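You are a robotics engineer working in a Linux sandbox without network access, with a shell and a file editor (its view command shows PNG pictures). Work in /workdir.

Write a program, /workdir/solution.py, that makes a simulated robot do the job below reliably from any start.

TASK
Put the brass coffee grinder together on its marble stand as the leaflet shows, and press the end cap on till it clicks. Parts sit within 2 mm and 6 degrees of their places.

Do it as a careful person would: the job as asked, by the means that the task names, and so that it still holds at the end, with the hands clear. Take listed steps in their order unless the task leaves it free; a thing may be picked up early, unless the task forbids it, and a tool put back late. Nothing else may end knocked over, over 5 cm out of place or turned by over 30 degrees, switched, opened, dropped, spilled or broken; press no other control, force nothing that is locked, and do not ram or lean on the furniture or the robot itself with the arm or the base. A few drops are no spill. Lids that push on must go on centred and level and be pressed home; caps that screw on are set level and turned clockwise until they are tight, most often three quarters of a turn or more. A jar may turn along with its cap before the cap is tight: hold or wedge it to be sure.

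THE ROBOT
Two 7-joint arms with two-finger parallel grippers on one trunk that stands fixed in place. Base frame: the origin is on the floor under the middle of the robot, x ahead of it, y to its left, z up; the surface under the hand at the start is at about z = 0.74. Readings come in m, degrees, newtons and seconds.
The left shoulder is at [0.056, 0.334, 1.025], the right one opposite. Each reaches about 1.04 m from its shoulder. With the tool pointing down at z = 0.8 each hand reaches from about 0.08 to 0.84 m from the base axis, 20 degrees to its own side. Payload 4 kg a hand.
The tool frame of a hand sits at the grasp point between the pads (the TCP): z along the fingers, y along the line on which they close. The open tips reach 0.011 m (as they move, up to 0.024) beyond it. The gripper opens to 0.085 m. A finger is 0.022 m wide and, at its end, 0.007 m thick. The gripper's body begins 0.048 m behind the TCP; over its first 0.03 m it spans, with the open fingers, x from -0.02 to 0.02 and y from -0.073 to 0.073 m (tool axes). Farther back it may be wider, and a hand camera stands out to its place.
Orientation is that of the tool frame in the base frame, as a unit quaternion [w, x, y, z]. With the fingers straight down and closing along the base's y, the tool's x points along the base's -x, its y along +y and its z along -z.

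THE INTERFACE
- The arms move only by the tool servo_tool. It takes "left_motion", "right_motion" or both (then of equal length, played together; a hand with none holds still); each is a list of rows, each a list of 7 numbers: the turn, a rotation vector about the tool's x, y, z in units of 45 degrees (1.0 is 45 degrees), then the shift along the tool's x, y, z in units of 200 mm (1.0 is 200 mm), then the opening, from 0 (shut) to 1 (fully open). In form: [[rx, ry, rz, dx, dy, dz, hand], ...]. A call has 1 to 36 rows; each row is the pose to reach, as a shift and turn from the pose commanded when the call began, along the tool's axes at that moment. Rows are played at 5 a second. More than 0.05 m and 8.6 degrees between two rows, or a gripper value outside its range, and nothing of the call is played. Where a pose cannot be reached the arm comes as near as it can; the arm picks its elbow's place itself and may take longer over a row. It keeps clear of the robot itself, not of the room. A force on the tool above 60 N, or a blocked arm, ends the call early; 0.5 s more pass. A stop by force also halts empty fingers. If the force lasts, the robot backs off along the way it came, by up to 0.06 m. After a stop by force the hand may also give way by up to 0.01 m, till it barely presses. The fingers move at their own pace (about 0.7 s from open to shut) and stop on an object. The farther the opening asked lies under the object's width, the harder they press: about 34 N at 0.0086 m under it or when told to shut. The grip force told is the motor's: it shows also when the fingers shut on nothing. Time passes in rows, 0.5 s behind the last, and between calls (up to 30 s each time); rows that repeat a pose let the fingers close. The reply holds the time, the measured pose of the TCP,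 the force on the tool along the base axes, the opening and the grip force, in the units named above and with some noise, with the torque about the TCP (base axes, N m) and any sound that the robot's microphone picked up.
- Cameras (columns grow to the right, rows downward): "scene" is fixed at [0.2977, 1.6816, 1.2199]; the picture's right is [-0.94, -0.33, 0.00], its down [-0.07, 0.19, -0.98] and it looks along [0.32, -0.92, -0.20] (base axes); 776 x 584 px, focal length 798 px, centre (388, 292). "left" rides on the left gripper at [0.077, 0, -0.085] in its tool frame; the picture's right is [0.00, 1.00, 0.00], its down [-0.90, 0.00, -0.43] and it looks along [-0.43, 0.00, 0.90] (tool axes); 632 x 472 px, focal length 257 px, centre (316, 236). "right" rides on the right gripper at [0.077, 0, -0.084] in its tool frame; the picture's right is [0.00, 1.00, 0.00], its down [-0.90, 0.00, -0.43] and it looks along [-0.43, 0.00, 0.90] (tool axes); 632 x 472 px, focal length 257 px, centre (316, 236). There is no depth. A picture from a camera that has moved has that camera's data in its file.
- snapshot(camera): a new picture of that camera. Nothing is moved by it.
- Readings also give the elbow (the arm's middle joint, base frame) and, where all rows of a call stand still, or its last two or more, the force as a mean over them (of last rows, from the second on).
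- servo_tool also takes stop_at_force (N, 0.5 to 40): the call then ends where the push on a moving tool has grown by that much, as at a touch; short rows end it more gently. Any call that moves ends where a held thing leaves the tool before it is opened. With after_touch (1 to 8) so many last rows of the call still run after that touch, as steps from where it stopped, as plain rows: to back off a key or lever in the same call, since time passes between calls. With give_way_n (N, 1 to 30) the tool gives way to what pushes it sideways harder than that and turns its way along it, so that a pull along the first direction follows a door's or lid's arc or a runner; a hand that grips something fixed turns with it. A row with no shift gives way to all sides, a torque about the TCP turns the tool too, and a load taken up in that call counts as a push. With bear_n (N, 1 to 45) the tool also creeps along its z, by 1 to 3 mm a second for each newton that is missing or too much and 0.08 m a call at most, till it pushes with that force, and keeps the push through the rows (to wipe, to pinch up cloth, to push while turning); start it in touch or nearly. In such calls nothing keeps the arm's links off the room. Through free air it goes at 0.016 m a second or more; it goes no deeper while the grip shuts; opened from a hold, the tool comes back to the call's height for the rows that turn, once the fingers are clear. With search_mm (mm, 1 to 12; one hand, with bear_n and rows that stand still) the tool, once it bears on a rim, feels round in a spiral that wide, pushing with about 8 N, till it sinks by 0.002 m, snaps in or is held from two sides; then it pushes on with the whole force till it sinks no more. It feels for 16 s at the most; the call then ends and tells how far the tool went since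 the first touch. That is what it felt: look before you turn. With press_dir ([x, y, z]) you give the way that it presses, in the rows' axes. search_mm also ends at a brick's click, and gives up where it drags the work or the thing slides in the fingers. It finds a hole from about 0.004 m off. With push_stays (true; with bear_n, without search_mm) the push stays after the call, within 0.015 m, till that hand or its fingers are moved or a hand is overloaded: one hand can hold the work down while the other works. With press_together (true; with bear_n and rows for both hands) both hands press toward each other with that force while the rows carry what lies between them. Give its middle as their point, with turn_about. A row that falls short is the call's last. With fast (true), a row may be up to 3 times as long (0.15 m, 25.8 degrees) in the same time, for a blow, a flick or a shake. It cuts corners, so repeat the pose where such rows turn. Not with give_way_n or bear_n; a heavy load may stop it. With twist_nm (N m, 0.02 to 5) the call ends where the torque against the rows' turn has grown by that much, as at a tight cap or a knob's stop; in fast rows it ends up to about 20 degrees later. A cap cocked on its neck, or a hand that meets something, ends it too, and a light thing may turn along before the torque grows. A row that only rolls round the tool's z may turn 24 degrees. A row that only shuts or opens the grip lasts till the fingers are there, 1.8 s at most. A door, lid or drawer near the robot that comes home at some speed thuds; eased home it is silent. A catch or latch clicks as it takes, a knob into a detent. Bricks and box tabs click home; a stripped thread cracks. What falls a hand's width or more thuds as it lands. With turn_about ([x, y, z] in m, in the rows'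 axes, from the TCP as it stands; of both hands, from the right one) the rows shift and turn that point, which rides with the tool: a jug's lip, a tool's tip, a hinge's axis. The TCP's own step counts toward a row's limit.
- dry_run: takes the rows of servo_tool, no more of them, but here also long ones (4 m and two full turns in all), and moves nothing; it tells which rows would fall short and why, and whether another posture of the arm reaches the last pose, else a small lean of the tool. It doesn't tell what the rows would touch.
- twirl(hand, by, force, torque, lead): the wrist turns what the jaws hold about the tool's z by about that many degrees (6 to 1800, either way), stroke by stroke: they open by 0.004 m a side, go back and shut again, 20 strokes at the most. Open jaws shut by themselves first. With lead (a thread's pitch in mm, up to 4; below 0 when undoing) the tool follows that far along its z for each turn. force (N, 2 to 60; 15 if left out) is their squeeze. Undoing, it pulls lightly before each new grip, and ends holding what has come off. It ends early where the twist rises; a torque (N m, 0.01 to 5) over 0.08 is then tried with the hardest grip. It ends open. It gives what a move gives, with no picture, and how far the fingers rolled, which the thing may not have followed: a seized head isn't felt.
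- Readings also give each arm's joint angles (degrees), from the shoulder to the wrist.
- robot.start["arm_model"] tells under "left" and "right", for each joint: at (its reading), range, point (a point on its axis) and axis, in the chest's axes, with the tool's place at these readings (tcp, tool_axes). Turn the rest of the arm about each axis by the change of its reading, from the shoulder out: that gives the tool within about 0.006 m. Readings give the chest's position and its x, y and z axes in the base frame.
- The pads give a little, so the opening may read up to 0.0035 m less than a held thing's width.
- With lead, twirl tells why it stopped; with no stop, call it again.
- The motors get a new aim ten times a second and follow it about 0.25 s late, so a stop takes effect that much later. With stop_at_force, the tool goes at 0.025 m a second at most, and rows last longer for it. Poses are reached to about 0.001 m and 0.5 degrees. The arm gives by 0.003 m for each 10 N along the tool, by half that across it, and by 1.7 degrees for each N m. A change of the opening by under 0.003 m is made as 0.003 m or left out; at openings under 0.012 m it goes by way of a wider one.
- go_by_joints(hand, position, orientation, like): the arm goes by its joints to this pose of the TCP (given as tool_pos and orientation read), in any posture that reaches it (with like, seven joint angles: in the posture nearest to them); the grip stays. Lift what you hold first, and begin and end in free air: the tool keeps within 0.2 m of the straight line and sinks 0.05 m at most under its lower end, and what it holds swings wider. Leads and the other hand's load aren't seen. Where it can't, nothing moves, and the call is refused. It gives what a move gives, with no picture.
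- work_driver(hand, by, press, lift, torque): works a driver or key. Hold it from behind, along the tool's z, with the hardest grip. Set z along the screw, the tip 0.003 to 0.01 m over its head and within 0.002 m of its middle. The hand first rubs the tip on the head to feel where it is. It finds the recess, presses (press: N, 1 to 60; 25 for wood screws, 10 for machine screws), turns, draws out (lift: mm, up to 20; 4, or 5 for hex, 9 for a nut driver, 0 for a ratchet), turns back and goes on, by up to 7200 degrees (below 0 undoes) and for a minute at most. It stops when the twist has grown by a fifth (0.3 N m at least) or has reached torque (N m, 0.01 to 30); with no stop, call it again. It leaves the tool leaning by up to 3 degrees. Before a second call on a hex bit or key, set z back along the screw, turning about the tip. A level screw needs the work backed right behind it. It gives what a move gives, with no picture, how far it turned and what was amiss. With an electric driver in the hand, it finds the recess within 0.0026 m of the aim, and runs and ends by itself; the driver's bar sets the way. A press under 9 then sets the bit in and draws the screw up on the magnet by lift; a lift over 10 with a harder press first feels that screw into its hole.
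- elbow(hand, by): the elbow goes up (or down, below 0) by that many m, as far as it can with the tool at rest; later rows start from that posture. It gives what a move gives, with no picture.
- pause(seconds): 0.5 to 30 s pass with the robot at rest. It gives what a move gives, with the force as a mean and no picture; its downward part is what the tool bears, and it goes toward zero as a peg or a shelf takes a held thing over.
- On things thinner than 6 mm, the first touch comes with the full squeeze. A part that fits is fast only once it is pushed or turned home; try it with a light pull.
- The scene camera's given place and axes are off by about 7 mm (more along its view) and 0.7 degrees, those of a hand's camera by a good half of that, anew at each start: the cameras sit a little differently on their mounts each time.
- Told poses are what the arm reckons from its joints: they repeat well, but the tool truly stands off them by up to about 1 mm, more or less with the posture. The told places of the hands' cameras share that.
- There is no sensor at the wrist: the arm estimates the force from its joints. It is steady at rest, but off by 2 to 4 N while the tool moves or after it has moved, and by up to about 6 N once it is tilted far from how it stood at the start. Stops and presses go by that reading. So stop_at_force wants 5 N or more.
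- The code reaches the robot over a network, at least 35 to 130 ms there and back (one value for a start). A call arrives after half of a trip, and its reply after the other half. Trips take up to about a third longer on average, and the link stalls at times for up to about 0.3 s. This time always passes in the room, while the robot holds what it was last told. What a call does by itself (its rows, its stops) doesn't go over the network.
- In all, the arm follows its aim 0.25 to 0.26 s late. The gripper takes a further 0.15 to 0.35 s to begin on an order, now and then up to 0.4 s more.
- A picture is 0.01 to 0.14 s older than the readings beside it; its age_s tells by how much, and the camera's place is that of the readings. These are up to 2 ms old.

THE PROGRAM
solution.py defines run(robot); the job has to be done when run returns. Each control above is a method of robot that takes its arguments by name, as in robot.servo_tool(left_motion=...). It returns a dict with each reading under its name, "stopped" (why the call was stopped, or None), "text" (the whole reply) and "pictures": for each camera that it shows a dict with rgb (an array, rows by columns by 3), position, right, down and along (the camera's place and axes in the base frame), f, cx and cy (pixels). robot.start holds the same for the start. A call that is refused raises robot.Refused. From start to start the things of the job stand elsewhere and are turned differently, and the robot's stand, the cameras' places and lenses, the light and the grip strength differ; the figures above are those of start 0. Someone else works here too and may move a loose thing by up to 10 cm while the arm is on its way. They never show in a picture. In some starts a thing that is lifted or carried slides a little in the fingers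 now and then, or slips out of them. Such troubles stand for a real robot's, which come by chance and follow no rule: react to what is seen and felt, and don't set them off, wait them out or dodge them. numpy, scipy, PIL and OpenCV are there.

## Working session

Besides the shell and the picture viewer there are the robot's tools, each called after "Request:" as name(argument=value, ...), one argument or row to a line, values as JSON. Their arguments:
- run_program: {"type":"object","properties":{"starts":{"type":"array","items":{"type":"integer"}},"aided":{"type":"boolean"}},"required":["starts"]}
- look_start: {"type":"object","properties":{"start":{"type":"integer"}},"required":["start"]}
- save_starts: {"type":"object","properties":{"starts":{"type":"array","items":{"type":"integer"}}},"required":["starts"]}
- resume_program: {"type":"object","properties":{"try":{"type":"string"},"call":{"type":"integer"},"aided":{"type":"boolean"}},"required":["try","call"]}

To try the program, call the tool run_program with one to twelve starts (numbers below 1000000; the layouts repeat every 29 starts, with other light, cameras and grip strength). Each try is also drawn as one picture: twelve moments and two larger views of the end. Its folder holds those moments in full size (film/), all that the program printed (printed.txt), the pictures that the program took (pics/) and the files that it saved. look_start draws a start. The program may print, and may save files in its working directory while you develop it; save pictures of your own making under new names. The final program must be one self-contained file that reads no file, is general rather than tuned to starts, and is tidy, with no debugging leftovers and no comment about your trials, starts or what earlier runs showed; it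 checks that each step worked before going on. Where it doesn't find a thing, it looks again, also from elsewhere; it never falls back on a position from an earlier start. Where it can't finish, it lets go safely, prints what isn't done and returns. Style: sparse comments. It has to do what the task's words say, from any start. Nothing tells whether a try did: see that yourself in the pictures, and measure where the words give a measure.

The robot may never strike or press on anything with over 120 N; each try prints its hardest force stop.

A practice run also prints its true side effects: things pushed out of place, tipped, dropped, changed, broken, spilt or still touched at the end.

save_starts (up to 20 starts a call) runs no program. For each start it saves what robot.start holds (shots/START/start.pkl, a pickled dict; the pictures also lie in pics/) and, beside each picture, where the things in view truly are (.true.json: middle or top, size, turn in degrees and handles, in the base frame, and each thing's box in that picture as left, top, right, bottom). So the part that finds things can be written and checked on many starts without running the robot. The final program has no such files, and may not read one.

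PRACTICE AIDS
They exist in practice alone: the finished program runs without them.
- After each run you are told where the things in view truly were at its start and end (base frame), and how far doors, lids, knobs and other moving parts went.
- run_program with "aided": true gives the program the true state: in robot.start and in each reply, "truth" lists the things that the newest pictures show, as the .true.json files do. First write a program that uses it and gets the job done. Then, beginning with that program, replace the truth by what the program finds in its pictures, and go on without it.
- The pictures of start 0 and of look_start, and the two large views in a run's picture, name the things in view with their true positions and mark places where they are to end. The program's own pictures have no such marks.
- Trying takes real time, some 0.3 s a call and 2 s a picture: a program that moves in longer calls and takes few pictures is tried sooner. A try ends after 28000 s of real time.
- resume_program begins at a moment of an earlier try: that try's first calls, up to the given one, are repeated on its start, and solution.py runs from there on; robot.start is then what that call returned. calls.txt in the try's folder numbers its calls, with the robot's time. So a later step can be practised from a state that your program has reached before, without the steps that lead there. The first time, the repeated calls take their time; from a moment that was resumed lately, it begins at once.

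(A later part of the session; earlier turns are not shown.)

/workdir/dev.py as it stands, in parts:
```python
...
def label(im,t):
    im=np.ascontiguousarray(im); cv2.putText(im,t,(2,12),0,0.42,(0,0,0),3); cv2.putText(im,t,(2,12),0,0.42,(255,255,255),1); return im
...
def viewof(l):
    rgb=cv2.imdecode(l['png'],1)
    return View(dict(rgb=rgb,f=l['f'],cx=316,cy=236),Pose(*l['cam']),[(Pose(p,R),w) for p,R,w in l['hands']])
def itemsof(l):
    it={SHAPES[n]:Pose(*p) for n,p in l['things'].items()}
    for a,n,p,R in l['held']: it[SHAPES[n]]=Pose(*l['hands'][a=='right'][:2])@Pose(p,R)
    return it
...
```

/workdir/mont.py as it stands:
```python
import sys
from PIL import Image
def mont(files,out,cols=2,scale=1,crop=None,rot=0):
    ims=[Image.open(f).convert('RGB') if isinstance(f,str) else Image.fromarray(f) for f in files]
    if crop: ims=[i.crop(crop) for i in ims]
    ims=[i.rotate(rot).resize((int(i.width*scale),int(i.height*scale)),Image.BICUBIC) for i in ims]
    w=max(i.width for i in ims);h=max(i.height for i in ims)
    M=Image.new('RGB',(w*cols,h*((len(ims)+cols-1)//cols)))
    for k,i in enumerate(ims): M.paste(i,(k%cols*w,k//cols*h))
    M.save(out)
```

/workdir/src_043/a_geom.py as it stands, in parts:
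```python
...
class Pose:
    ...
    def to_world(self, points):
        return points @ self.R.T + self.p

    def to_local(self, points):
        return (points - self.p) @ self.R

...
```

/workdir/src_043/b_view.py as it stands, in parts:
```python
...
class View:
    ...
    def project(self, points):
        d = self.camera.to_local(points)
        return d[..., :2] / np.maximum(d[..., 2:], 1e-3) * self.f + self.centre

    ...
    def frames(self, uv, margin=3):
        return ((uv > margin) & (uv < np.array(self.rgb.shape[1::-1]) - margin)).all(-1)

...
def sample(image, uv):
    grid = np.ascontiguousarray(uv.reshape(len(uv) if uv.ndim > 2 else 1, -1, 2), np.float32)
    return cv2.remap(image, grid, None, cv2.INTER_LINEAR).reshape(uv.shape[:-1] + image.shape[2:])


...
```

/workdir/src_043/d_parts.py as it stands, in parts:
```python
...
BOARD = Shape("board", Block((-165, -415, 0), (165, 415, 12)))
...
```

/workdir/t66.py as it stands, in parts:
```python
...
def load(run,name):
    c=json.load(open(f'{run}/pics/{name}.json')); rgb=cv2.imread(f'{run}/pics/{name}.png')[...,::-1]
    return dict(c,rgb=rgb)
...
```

View /workdir/runs/043_start5019/pics/335_left.png

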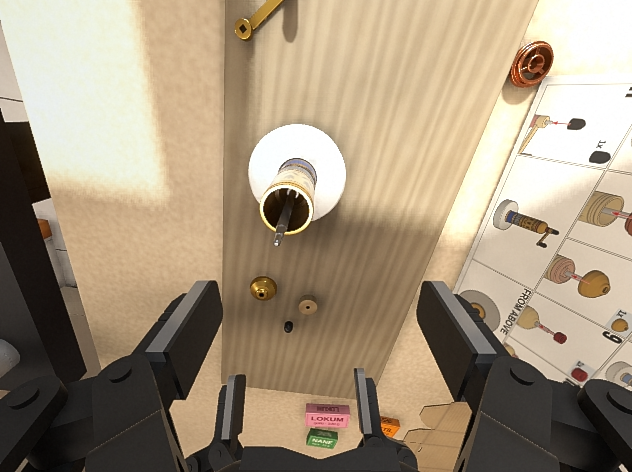

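View /workdir/runs/043_start5019/film.png

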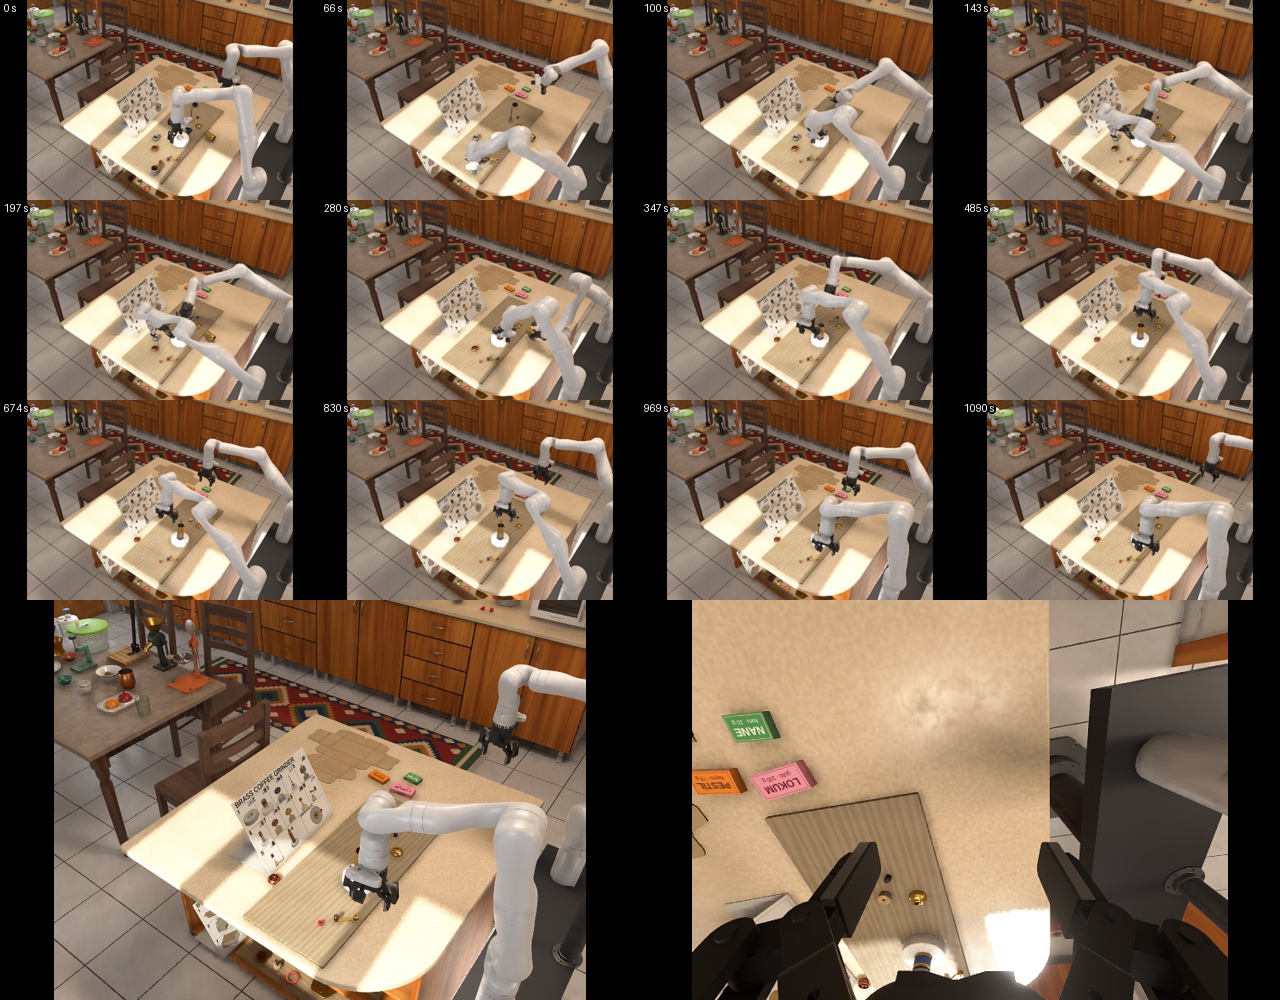

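```bash
cd /workdir; cat dev.py; ls shots | head -40 | tr '\n' ' '; ls shots/0 shots/0/pics; python - <<'P'
import json,glob
f=sorted(glob.glob('shots/0/pics/*.true.json'))
for x in f:
    t=json.load(open(x)); t=t if isinstance(t,list) else t['things']
    print(x,[a['name'] for a in t])
P
cat src/d_parts.py
```

```text
import pickle,glob,json,time,sys
for f in sorted(glob.glob('/workdir/src/[a-z]_*.py')): exec(compile(open(f).read(),f,'exec'))
from mont import mont
np.set_printoptions(precision=2,suppress=True,linewidth=170)
def start(s): return pickle.load(open(f'/workdir/shots/{s}/start.pkl','rb'))
def quatR(q): return Rotation.from_quat([q[1],q[2],q[3],q[0]]).as_matrix()
def campose(c): 
    return Pose(c['position'],Rotation.from_matrix(np.array([c['right'],c['down'],c['along']]).T).as_matrix())
ORDER=[STAND]+[s.part for s in STEPS]
NAMES=dict(zip(['marble stand','grinder cup','black bearing','burr spindle','burr ring','grinder barrel','copper bearing','domed lid','red collar','grinder crank','end cap'],ORDER))
def overlay(view,items,scale=4,pad=12,others=(),gamma=0.7,size=None,box=None):
    P=[visible_outline(view,s,p,[o for o in others if o[0] is not s],2.0) for s,p in items]
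    uv=np.vstack([view.project(p[0]) for p in P]); w=np.hstack([p[2] for p in P])
    if len(uv)==0: return np.zeros((10,10,3),np.uint8)
    lo=np.maximum(0,uv.min(0)-pad).astype(int); hi=np.minimum(view.rgb.shape[1::-1],uv.max(0)+pad).astype(int)
    if box is not None: lo,hi=np.array(box[:2]),np.array(box[2:])
    if size: scale=size/max(hi-lo)
    im=cv2.resize((255*(view.rgb[lo[1]:hi[1],lo[0]:hi[0]]/255)**gamma).astype(np.uint8),None,fx=scale,fy=scale,interpolation=cv2.INTER_CUBIC)
    for u,ww in zip(uv,w): cv2.circle(im,tuple(np.round(((u-lo+0.5)*scale-0.5)*16).astype(int)),12,(0,255,0) if ww>0.6 else (255,0,255),-1,cv2.LINE_8,4)
    return im
def label(im,t):
    im=np.ascontiguousarray(im); cv2.putText(im,t,(2,12),0,0.42,(0,0,0),3); cv2.putText(im,t,(2,12),0,0.42,(255,255,255),1); return im
SHAPES={s.name:s for s in ORDER+[BOARD,HOLDER]}
def logof(run): 
    f=glob.glob(f'/workdir/runs/{run:03d}_*/log.pkl')[0]; return pickle.load(open(f,'rb'))
def viewof(l):
    rgb=cv2.imdecode(l['png'],1)
    return View(dict(rgb=rgb,f=l['f'],cx=316,cy=236),Pose(*l['cam']),[(Pose(p,R),w) for p,R,w in l['hands']])
def itemsof(l):
    it={SHAPES[n]:Pose(*p) for n,p in l['things'].items()}
    for a,n,p,R in l['held']: it[SHAPES[n]]=Pose(*l['hands'][a=='right'][:2])@Pose(p,R)
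    return it
def listing(log):
    for l in log: print(l['n'],l['arm'],l['tag'],[(h[1],(h[2]*1000).round(1),np.degrees(h[3][:,2]).round(1)) for h in l['held']])
def logat(path): return pickle.load(open(f'/workdir/runs/{path}/log.pkl','rb'))
def crop(v,point,r,size=450,gamma=0.7):
    u,w=v.project(np.array(point)); k=size/(2*r*257/v.camera.to_local(np.array(point))[2])
    im=cv2.warpAffine(v.rgb,np.array([[k,0,size/2-k*u],[0,k,size/2-k*w]]),(size,size),flags=cv2.INTER_CUBIC)
    return (255*(im/255)**gamma).astype(np.uint8)
0 1 10 109 11 12 13 14 15 16 17 18 19 2 20 2000 2001 2002 2003 2004 2005 2006 2007 2008 2009 2010 2011 2012 2013 2014 2015 2016 2017 2018 2019 2020 2021 2022 2023 2024 shots/0:
pics
start.pkl

shots/0/pics:
000_left.json
000_left.png
000_left.true.json
000_right.json
000_right.png
000_right.true.json
000_scene.json
000_scene.png
000_scene.true.json
shots/0/pics/000_left.true.json ['marble stand', 'grinder cup', 'black bearing', 'burr spindle', 'burr ring', 'grinder barrel', 'copper bearing', 'domed lid', 'red collar', 'grinder crank', 'end cap']
shots/0/pics/000_right.true.json ['marble stand', 'grinder cup', 'black bearing', 'burr spindle', 'burr ring', 'grinder barrel', 'copper bearing', 'domed lid', 'red collar', 'grinder crank', 'end cap']
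shots/0/pics/000_scene.true.json ['marble stand', 'grinder cup', 'black bearing', 'burr spindle', 'burr ring', 'grinder barrel', 'copper bearing', 'domed lid', 'red collar', 'grinder crank', 'end cap']
# The grinder and the hand

WALL = 22.65


def bearing_solids(bore):
    rim = Lathe([(16, 0), (18.2, 0), (19.2, 1), (19.2, 6), (WALL, 6), (WALL, 12), (19.2, 12), (19.2, 15.2),
                 (18.4, 16), (16, 16)])
    return rim, Lathe([(bore, 0), (7.5, 0), (7.5, 16), (bore + 1.4, 16), (bore, 14.6)])


STAND = Shape("marble stand", Lathe(
    [(0, 0), (62, 0), (62, 27), (59.5, 30), (25.3, 30), (23.4, 28), (23.4, 12), (0, 12)]), paint=dict(white=1))
CUP = Shape("cup", Lathe(
    [(0, 0), (21, 0), (WALL, 2.5), (WALL, 50), (20, 50), (20, 3), (0, 3)], painted=[(WALL, 23.5), (WALL, 44.5)]),
    paint=dict(gold=0.8, blue=1.2), mark=(dict(blue=0.4), 35, 15))
BLACK = Shape("black bearing", *bearing_solids(3.6), paint=dict(dark=1.4))
SPINDLE = Shape("spindle", Lathe([(0, 0), (1.8, 0), (3, 1.2), (3, 14), (13, 14), (6, 34), (4, 35), (0, 35)]), Lathe(
    [(0, 35), (4, 35), (4, 126), (2.5, 126), (2.5, 147.2), (1.8, 148), (0, 148)]),
    Block((-2.8, -2.8, 126), (2.8, 2.8, 138.5)), paint=dict(grey=1.5, dark=0.4))
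RING = Shape("burr ring", Lathe(
    [(20, 0), (WALL, 0), (WALL, 18), (18.8, 18), (18.8, 24), (14.5, 24), (10.5, 18), (14.5, 3.5), (20, 3.5)]),
    paint=dict(grey=0.9, dark=0.8))
BARREL = Shape("barrel", Lathe([(20, 0), (WALL, 0), (WALL, 62), (20, 62)]),
               paint=dict(gold=0.9, blue=-2), mark=(dict(light=0.4), 27, 35))
COPPER = Shape("copper bearing", *bearing_solids(4.6), paint=dict(copper=1.2))
LID = Shape("lid", Lathe(
    [(20, 0), (WALL, 0), (WALL, 4.5), (20.4, 10.6), (14.9, 15.5), (8, 19.2), (8, 21), (4.5, 21), (4.5, 15),
     (20, 6)]), paint=dict(gold=1, blue=-2))
COLLAR = Shape("red collar", Lathe([(5.7, 0), (9.2, 0), (9.2, 8), (5.7, 8), (4.5, 6.8), (4.5, 1.2)]),
               paint=dict(red=1.2))
CRANK = Shape("crank", Lathe([(3.1, 0), (8.9, 0), (8.9, 12), (3.1, 12)]), Block((7, -5, 0.5), (72, 5, 3)),
              Lathe([(0, 3), (5, 3), (8, 9.6), (8, 24.2), (4.5, 29), (0, 29)], at=(65, 0, 0)),
              paint=dict(gold=0.9), tip=dict(dark=0.8))
CAP = Shape("end cap", Lathe([(2.6, 0), (7.6, 0), (7.6, 13), (3.8, 18), (0, 18), (0, 10), (2.6, 10)]),
            paint=dict(dark=1.5))
BOARD = Shape("board", Block((-165, -415, 0), (165, 415, 12)))
HOLDER = Shape("holder", Lathe([(3.5, 0), (16, 0), (16, 15), (3.5, 15)]))
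HOLDER_ON_BOARD = Pose([-0.015, -0.16, BOARD.height])
TABLE = 0.74
FULL_OPEN = 0.085


class Grip:
    """A place to hold a part by, in mm: its width over a band of heights, on an axis at x.

    period: after how many degrees the part looks the same; 0 for a round one.
    """

    def __init__(self, part, width, band, x=0, period=0):
        self.part, self.period = part, period
        self.width, self.band, self.at = width * MM, np.array(band) * MM, x * MM * EX
        self.wide = min(FULL_OPEN, self.width + 0.026)


class Step(Grip):
    """How a part is held on its way and where it goes. Seats and entries count from the stand's foot.

    lowest: how far down the part the pads may reach; guides: what it slides on or into, each with the
    height at which its foot enters; drop: how far over its seat it is let go; lean: the best for the hand.
    """

    def __init__(self, part, width, band, lowest, seat, guides, drop=0.5, period=0, lean=30):
        super().__init__(part, width, band, period=period)
        self.lowest, self.seat, self.drop, self.lean = lowest * MM, seat * MM, drop * MM, lean
        self.guides = [(guide, entry * MM) for guide, entry in guides]


TIP, SQUARE = (SPINDLE, 206), 194 * MM
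STEPS = [
    Step(CUP, 46, (24, 50), 20, 12, [(STAND, 30)]),
    Step(BLACK, 46, (6, 12), 4.5, 56, [(CUP, 62)], drop=2),
    Step(SPINDLE, 8, (70, 110), 60, 58, [(BLACK, 72)], period=90, lean=45),
    Step(RING, 46, (0, 18), 1.5, 68, [(BLACK, 72)]),
    Step(BARREL, 46, (20, 58), 10, 86, [(RING, 92)], lean=45),
    Step(COPPER, 46, (6, 12), 4.5, 142, [TIP, (BARREL, 148)], drop=2),
    Step(LID, 46, (0, 4.5), -0.1, 154, [TIP, (COPPER, 158)], lean=0),
    Step(COLLAR, 18.6, (0, 8), 1, 175, [TIP]),
    Step(CRANK, 18, (0, 12), 1, 184, [TIP], period=360),
    Step(CAP, 15.6, (0, 13), 5.5, 197, [TIP], drop=0, lean=0)]
CRANK_STEP, BODY = STEPS[-2], (CUP, BLACK, RING, BARREL, COPPER, LID)
SPARE_GRIPS = {SPINDLE: Grip(SPINDLE, 8, (38, 58)), CRANK: Grip(CRANK, 16, (10, 24), x=65, period=360)}

# Straight edges of one open finger and the palm, in the tool frame
FINGER_EDGES = np.array([
    [[-11, 42.5, 7.5], [-11, 42.5, -25.5]], [[6.6, 42.5, 11], [-4.6, 42.5, 11]],
    [[9.47, 42.83, 9.25], [9.72, 49.45, 9.03]], [[11, 48.75, 5.8], [11, 48.88, -25.2]],
    [[11, 43.7, 6.3], [11, 43.7, -25.3]], [[11, 44.7, -26.45], [11, 48.9, -26.5]],
    [[16.66, 28.71, -49.53], [17.2, 19.45, -60.34]], [[17.05, 37.7, -57.06], [16.96, 30.33, -65.72]],
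    [[10.11, 8.02, -48.29], [10.19, 14.97, -48.32]], [[10.3, 0.6, -50.29], [10.13, 5.81, -48.84]],
    [[11.84, 73.19, -42.65], [11.91, 71.8, -53.08]]]) * MM
MOUNT = Pose([0.0768, 0, -0.0845], spin(EY, -25.46) @ spin(EZ, 90))


def fingertip(width):
    """How far the pads reach beyond the TCP at this opening."""
    return np.sqrt(0.0572 ** 2 - (width / 2 - 0.005) ** 2) - 0.0322


def hand_boxes(width):
    """The hand as boxes in the tool frame (centres, half sizes); the first two are the pads."""
    y, z = width / 2 / MM, fingertip(width) / MM
    finger = [(-11, 11, y, y + 7, z - 37.5, z), (-8, 8, y + 7, y + 13, z - 38, z - 4),
              (-19.5, 19.5, y + 1, y + 16, z - 52, z - 37), (-14, 14, y + 10, y + 32, z - 60, z - 38),
              (-19.5, 19.5, 0.5 * y + 3, 0.7 * y + 42, -92, z - 52)]
    boxes = [b for x0, x1, y0, y1, z0, z1 in finger for b in ((x0, x1, y0, y1, z0, z1), (x0, x1, -y1, -y0, z0, z1))]
    boxes += [(-11, 11, -30, 30, -70, -48), (-19.5, 19.5, -40, 40, -100, -66), (-38, 38, -38, 38, -200, -100),
              (-45, 45, -45, 45, -330, -200), (-53, -30, -18, 18, -119, -83), (30, 76, -46, 46, -166, -140),
              (30, 70, -5, 5, -124, -100), (66, 97, -12, 12, -113, -82)]
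    boxes = np.array(boxes).reshape(-1, 3, 2) * MM
    return boxes.mean(2), (boxes[..., 1] - boxes[..., 0]) / 2
```

```bash
cd /workdir; cat src/b_view.py src/f_arm.py; sed -n 255,305p src/j_job.py
```

```text
# Pictures

class View:
    """A picture with its camera's pose and whatever of the hands hides things in it."""

    def __init__(self, picture, camera, hands=()):
        self.rgb = np.ascontiguousarray(picture["rgb"][..., :3])
        self.f = picture["f"]
        self.centre = np.array([picture["cx"], picture["cy"]]) - 0.5
        self.camera, self.hands = camera, list(hands)
        self.fields, self.painted = {0: self.edge_field()}, {}

    def shifted(self, shift):
        """The view with its camera, and the hand that bears it, moved."""
        view = copy.copy(self)
        view.camera = self.camera + shift
        view.hands = [(tool + shift * self.rides_on(tool), width) for tool, width in self.hands]
        view.__dict__.pop("hand_range", None)
        return view

    def rides_on(self, tool):
        return np.linalg.norm(tool.to_local(self.camera.p) - MOUNT.p) < 0.03

    def smoothed(self):
        return cv2.GaussianBlur(self.rgb.astype(np.float32), (0, 0), 0.6)

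    def edge_field(self):
        """Edge direction as a doubled angle, of length one on a clear edge."""
        mix = np.array([[0.35, 0.4, 0.25], [1.2, -1.2, 0], [0.4, 0.6, -1.0]], np.float32)
        smooth = self.smoothed()
        level = cv2.GaussianBlur(smooth, (0, 0), 4) + 12
        gx = cv2.Scharr(smooth, -1, 1, 0, scale=1 / 32) / level @ mix.T
        gy = cv2.Scharr(smooth, -1, 0, 1, scale=1 / 32) / level @ mix.T
        xx, yy, xy = (gx * gx).sum(2), (gy * gy).sum(2), (gx * gy).sum(2)
        nearby = cv2.GaussianBlur(cv2.dilate(xx + yy, np.ones((3, 3))), (0, 0), 1.0)
        return np.dstack([xx - yy, 2 * xy]) / (nearby + 0.04 ** 2)[..., None]

    def field(self, blur):
        if blur not in self.fields:
            self.fields[blur] = cv2.GaussianBlur(self.fields[0], (0, 0), blur)
        return self.fields[blur]

    def pixels(self, window):
        rows, columns = (np.arange(size)[span] for size, span in zip(self.rgb.shape, window))
        return np.dstack(np.meshgrid(columns, rows))

    def hand_range(self):
        """For each pixel, how far away a hand blocks the view."""
        ranges = np.full(self.rgb.shape[:2], 9.0, np.float32)
        for tool, width in self.hands:
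            eye, (centres, halves) = tool.to_local(self.camera.p), hand_boxes(width)
            own = self.rides_on(tool)
            for centre, half in list(zip(centres, halves + (0.3 if own else 0.7) * MM))[:12 if own else None]:
                corners = tool.to_world(centre + half * CORNERS)
                if self.camera.to_local(corners)[:, 2].max() > 0:
                    uv = np.clip(self.project(corners), 0, 1000).astype(int)
                    window = np.s_[uv[:, 1].min():uv[:, 1].max() + 2, uv[:, 0].min():uv[:, 0].max() + 2]
                    enter, leave = box_span(eye, self.rays(self.pixels(window)) @ tool.R, centre, half)
                    ranges[window] = np.minimum(ranges[window], np.where((enter < leave) & (leave > 0), enter, 9))
        return ranges

    def paints(self):
        """How much each pixel looks like each material, taking the table as the neutral colour."""
        r, g, b = np.moveaxis(np.log(self.smoothed() + 6), 2, 0)
        colour = np.dstack([r - g, g - b, (r + g + b) / 3])
        ground = self.on_level(self.pixels(np.s_[::6, ::6]), TABLE)
        table = (np.abs(ground[..., :2] - [0.62, 0]) < [0.27, 0.6]).all(-1) & (self.hand_range[::6, ::6] > 1)
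        colour -= np.median(colour[::6, ::6][table | (table.sum() < 50)], 0)
        red, yellow, light = np.moveaxis(colour, 2, 0)
        vivid, hue = ramp(np.hypot(red, yellow), 0.15, 0.4), np.degrees(np.arctan2(yellow, red))

        def hued(middle, spread):
            return vivid * np.exp(-(wrap(hue - middle) / spread) ** 4)

        warm, grey = hued(40, 75), ramp(-red - yellow, -0.05, 0.35) * ramp(-red - yellow, 0.9, 0.6)
        dark = ramp(-light, -0.3, 1.5) * (1 - warm)
        paints = {"gold": hued(85, 32), "copper": hued(30, 24), "red": hued(-12, 22), "dark": dark,
                  "blue": hued(-115, 40) * ramp(-red - yellow, 0.5, 0.8), "vivid": vivid * (1 - hued(-125, 30)),
                  "light": light, "grey": grey, "white": grey * ramp(light, -0.9, -0.3)}
        return {name: paint.astype(np.float16) for name, paint in paints.items()}

    def paint(self, mix):
        """A mix of paints and a weight that is zero on the hands, premultiplied; the last two are kept."""
        key = tuple(mix.items())
        if key not in self.painted:
            free = (self.hand_range > 1).astype(np.float32)
            mixed = sum(share * self.paints[name].astype(np.float32) for name, share in key)
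            self.painted = dict([*self.painted.items(), (key, np.dstack([mixed * free, free]))][-2:])
        return self.painted[key]

    def project(self, points):
        d = self.camera.to_local(points)
        return d[..., :2] / np.maximum(d[..., 2:], 1e-3) * self.f + self.centre

    def rays(self, uv):
        d = (np.asarray(uv, float) - self.centre) / self.f
        return unit(np.concatenate([d, np.ones_like(d[..., :1])], -1) @ self.camera.R.T)

    def on_level(self, uv, z):
        d = self.rays(uv)
        return self.camera.p + d * ((z - self.camera.p[2]) / np.minimum(d[..., 2:], -1e-3))

    def frames(self, uv, margin=3):
        return ((uv > margin) & (uv < np.array(self.rgb.shape[1::-1]) - margin)).all(-1)

    def edge_strength(self, uv, normals, blur=0):
        e = sample(self.field(blur), uv)
        nx, ny = normals[..., 0], normals[..., 1]
        return e[..., 0] * (nx * nx - ny * ny) + e[..., 1] * (2 * nx * ny)

    def nearest_edges(self, uv, normals, reach):
        """For each point, the offset along its normal to a like edge, and that edge's strength."""
        steps = np.arange(-reach - 0.5, reach + 0.75, 0.5)
        s = self.edge_strength(uv[:, None] + steps[:, None] * normals[:, None], normals[:, None])
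        mid = s[:, 1:-1]
        peaks = np.where((mid >= s[:, :-2]) & (mid >= s[:, 2:]), mid, 0)
        k = (peaks * np.exp(-(steps[1:-1] / reach) ** 2)).argmax(1)
        i = np.arange(len(uv))
        before, after = s[i, k], s[i, k + 2]
        vertex = 0.25 * (before - after) / np.minimum(before + after - 2 * mid[i, k], -1e-6)
        return steps[k + 1] + np.clip(vertex, -0.25, 0.25), np.clip(peaks[i, k], 0, 1)


def sample(image, uv):
    grid = np.ascontiguousarray(uv.reshape(len(uv) if uv.ndim > 2 else 1, -1, 2), np.float32)
    return cv2.remap(image, grid, None, cv2.INTER_LINEAR).reshape(uv.shape[:-1] + image.shape[2:])


def normals_of(uv, uv_ahead):
    return unit(uv_ahead - uv)[..., ::-1] * [1, -1]


def robust_step(J, offsets, weights, scale, pull):
    """One least-squares step in units of the prior's spread; pull is the way back to the prior."""
    step = np.zeros(J.shape[1])
    for k in (2.0, 1.4, 1.0):
        w = weights / (1 + ((offsets - J @ step) / (k * scale)) ** 2)
        w = w / (4 * scale) ** 2
        H = (J.T * w) @ J + np.eye(len(step))
        step = np.linalg.solve(H, (J.T * w) @ offsets + pull)
    return step


# The arms

class Chain:
    """An arm's kinematics, for many postures at once."""

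    def __init__(self, start, name):
        model, chest = start["arm_model"][name], Pose(start["chest position"], np.transpose(start["chest axes"]))
        self.zero, self.limits = np.array(model["at"]), np.array(model["range"])
        self.points, self.axes = chest.to_world(np.array(model["point"])), unit(np.array(model["axis"])) @ chest.R.T
        self.tool = chest @ Pose(model["tcp"], np.transpose(model["tool_axes"]))
        self.shoulder = self.points[1]

    def forward(self, q):
        """Tool places and axes, and each joint's point and axis."""
        R, shift, points, axes = np.tile(np.eye(3), (len(q), 1, 1)), 0, [], []
        for point, axis, change in zip(self.points, self.axes, (q - self.zero).T):
            points.append(R @ point + shift)
            axes.append(R @ axis)
            R = R @ spin(axis, change)
            shift = points[-1] - R @ point
        return R @ self.tool.p + shift, R @ self.tool.R, np.stack(points, 1), np.stack(axes, 1)

    def refine(self, p, R, q, rounds=25):
        """Postures near q that reach the poses with the third joint kept, and whether they do."""
        q, free = np.array(q, float), [0, 1, 3, 4, 5, 6]
        misses, active = np.ones(len(q)), np.arange(len(q))
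        for _ in range(rounds):
            at, axes_at, points, axes = self.forward(q[active])
            error = np.c_[p[active] - at, 0.3 * rotvec(R[active] @ axes_at.transpose(0, 2, 1))]
            misses[active] = np.linalg.norm(error, axis=1)
            go_on = misses[active] > 0.3 * MM
            J = np.concatenate([np.cross(axes, at[:, None] - points), 0.3 * axes], 2)[go_on][:, free]
            active = active[go_on]
            if not len(active):
                break
            step = np.linalg.solve(J @ J.transpose(0, 2, 1) + 2e-4 * np.eye(6), J @ error[go_on, :, None])[..., 0]
            q[np.ix_(active, free)] += np.degrees(step / np.maximum(1, np.abs(step).max(1, keepdims=True) / 0.6))
        return q, misses < MM

    def strain(self, q):
        """A cost that grows near joint limits and singular postures."""
        room = np.minimum(q - self.limits[:, 0], self.limits[:, 1] - q)
        room[:, 5] = np.minimum(room[:, 5], np.abs(q[:, 5]) - 3)
        room[:, 3] -= 6
        return np.where(room.min(1) > 5, (np.maximum(0, 30 - room) ** 2).sum(1) / 400, np.inf)

    def solve(self, poses, side, now):
        """For each pose the easiest posture to get to from now, and its cost."""
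        swivels = np.array([-25, -55, 5])
        p = np.repeat([pose.p for pose in poses], len(swivels), 0)
        R = np.repeat([pose.R for pose in poses], len(swivels), 0)
        out = p - 0.31 * R[:, :, 2] - self.shoulder
        radial = side * np.degrees(np.arctan2(out[:, 1], out[:, 0]))
        heading = side * np.degrees(np.arctan2(-R[:, 0, 1], R[:, 1, 1]))
        q = np.tile([0.0, 35, 0, 80, 0, 60, 0], (len(p), 1))
        q[:, 2] = np.tile(swivels, len(poses))
        q[:, 0], q[:, 6] = -radial - 0.5 * q[:, 2], wrap(180 + radial - heading)
        q, reached = self.refine(p, R, q)
        flipped = wrap(q[:, 5]) < 0
        q[flipped, 4:] = q[flipped, 4:] * [1, -1, 1] + [180, 0, 180]
        if flipped.any():
            q[flipped], reached[flipped] = self.refine(p[flipped], R[flipped], q[flipped], 8)
        q = wrap(q)
        cost = self.strain(q) + np.abs(q[:, 2] - swivels[0]) / 80 + np.abs(q - now).max(1) / 150
        cost += np.maximum(0, np.abs(q[:, 4]) - 70) / 60 + (q[:, 6] > 60)
        cost = np.where(reached & (q[:, 1] > -30), cost, np.inf).reshape(len(poses), -1)
        best = cost.argmin(1) + len(swivels) * np.arange(len(poses))
        return q[best], cost.min(1)

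    def follow(self, q, poses):
        """The postures that carry on from q through the poses, or None."""
        path = [q]
        for pose in poses:
            q, reached = self.refine(pose.p[None], pose.R[None], path[-1][None])
            if not reached[0] or np.isinf(self.strain(q)[0]) or np.abs(q[0] - path[-1]).max() > 70:
                return None
            path.append(q[0])
        return path[1:]


class Arm:
    def __init__(self, start, name):
        self.name, self.side = name, 1 if name == "left" else -1
        self.chain, self.mount = Chain(start, name), MOUNT
        self.opening, self.middle = FULL_OPEN, 0.0
        self.held, self.in_hand = None, None
        self.read(start)

    def read(self, reply):
        w, x, y, z = reply[self.name + "_orientation"]
        self.tool = Pose(reply[self.name + "_tool_pos"], Rotation.from_quat([x, y, z, w]).as_matrix())
        self.q = np.array(reply[self.name + "_joint angles"], float)
        self.width = reply[self.name + "_grip_width"]
        self.force = np.array(reply[self.name + "_contact_force"], float)

    def solve(self, poses):
        """Postures and costs; reaching over to the other arm's side of the work costs more."""
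        postures, costs = self.chain.solve(poses, self.side, self.q)
        back = np.array([pose.to_world(np.array([0.04, 0, -0.2]))[1] for pose in poses])
        return postures, costs + np.maximum(0, 0.03 - self.side * (back - self.middle)) / 0.06

    def rows(self, path, step, hold):
        """Servo rows along straight lines through the poses."""
        rows, last, back = [], self.tool, self.tool.inverse()
        for pose in path:
            turned = np.degrees(np.linalg.norm(rotvec(last.R.T @ pose.R)))
            count = int(max(np.linalg.norm(pose.p - last.p) / step, turned / 7.5)) + 1
            for k in range(1, count + 1):
                local = back @ last.blend(pose, k / count)
                rows.append([*np.degrees(rotvec(local.R)) / 45, *local.p / 0.2, self.opening / FULL_OPEN])
            last = pose
        return np.array(rows + rows[-1:] * hold).tolist()

    def links(self, q):
        """Points along the middle of the forearm and wrist."""
        joints = self.chain.forward(np.atleast_2d(q))[2]
        t = np.linspace(0, 1, 5)[:, None, None]
        return np.vstack([joints[:, 3] + t * (joints[:, 5] - joints[:, 3]),
                          joints[:, 5] + t * (joints[:, 6] - joints[:, 5])]).transpose(1, 0, 2)
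        """Passes the part to the other hand in a grasp that will do for the seat; returns that hand, or None."""
        way, taker = self.passing(step, self.takeovers(step), giver, giver.held, giver.in_hand), self.other(giver)
        if way is None:
            return None
        _, grasp, pose, giving, taking = way
        self.note('handover', giver.name, round(angle(grasp.axis, -EZ)), giving.round(), taking.round())
        taker.opening = step.wide
        self.travel(giver, pose @ giver.in_hand.inverse(), giving)
        self.measure_hold(giver)
        self.travel(taker, pose @ grasp.back(2 * BACK_OFF), taking)
        self.move(taker, giver.tool @ giver.in_hand @ grasp.back(0.04))
        self.check_hold(giver)
        score, pose = self.fit_held(giver, [self.look(taker)], reach=4)
        self.note('offered', round(score, 2), (pose.p - (giver.tool @ giver.in_hand).p) * 1000)
        self.close_on(taker, step, grasp, pose if score > 0.25 else giver.tool @ giver.in_hand)
        self.let_go(giver, 2 * BACK_OFF)
        self.check_hold(taker)
        self.measure_hold(taker)
        return taker

    def put_down(self, arm):
        grip, to_holder = arm.held, self.things[HOLDER].p - (arm.tool @ arm.in_hand).p
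        if np.linalg.norm(to_holder) < 0.013:  # the spindle is still in its holder
            self.feel(arm, arm.tool + to_holder[2] * EZ)
            return self.let_go(arm)
        way = self.resting(self.free_spots(grip, arm.tool.p)[:60:6], arm, grip, arm.in_hand)
        if way is None:
            raise Trouble(f"there is no place to put the {grip.part.name} down")
        _, pose, postures = way
        self.make_room(arm, pose @ arm.in_hand.inverse())
        self.travel(arm, (pose + 0.04 * EZ) @ arm.in_hand.inverse(), postures[0])
        with contextlib.suppress(Slid):
            self.measure_hold(arm)
        self.feel(arm, pose @ arm.in_hand.inverse())
        self.remember(grip.part, arm.tool @ arm.in_hand)
        self.dropped.add(grip.part)
        self.let_go(arm)

    def height(self, arm):
        """How far the held part's foot is over the stand's."""
        return (arm.tool @ arm.in_hand).p[2] - self.things[STAND].p[2]

    def push(self, arm, depth):
        """Pushes straight down, ever harder, till the tool has sunk so far or something clicks; then eases off."""
        start, aim = arm.tool.p, arm.tool.p
        for _ in range(32):
            if self.clicked or arm.tool.p[2] < start[2] - depth or arm.force[2] > 50:
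                break
            shift = 0.7 * flat(start - arm.tool.p) - 2 * MM * EZ
            aim = aim + shift
            if self.servo(arm, arm.rows([arm.tool + shift], 0.01, 2))["stopped"]:
```

```bash
cd /workdir; export OMP_NUM_THREADS=1; cat > t74.py <<'P'
from dev import *
ims=[]
for f in sorted(glob.glob('runs/04[12]_*/log.pkl'))[:12]:
    L=pickle.load(open(f,'rb')); V=[viewof(l) for l in L if 'overview' in l['tag']][:7]
    b=itemsof(L[9])[BOARD]
    x,y=np.meshgrid(np.arange(0.42,0.10,-0.002),np.arange(0.46,-0.46,-0.002),indexing='ij')
    P=b.to_world(np.dstack([x,y,0*x])); tot=0; w=0
    for v in V:
        uv=v.project(P); ok=v.frames(uv)&(sample(v.hand_range,uv)>1)&(v.camera.to_local(P)[...,2]>0.02)
        ww=ok/np.linalg.norm(P-v.camera.p,axis=-1)**16
        tot=tot+sample(v.rgb.astype(np.float32),uv)*ww[...,None]; w=w+ww
    im=(tot/(w[...,None]+1e-9)).astype(np.uint8)
    for xx in (0.165,0.2,0.25,0.3): cv2.line(im,(0,int((0.42-xx)/0.002)),(20,int((0.42-xx)/0.002)),(255,0,0),1)
    for yy in np.arange(-0.4,0.41,0.1): cv2.line(im,(int((0.46-yy)/0.002),150),(int((0.46-yy)/0.002),160),(255,0,0),1)
    ims.append(label(im,f.split('/')[1]+' '+str(b.p[:2].round(3))))
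out=np.vstack([np.hstack(ims[i:i+3]) for i in range(0,12,3)]); cv2.imwrite('pics/leaf.png',out[...,::-1])
P
python t74.py
```

```text
(no output)
```

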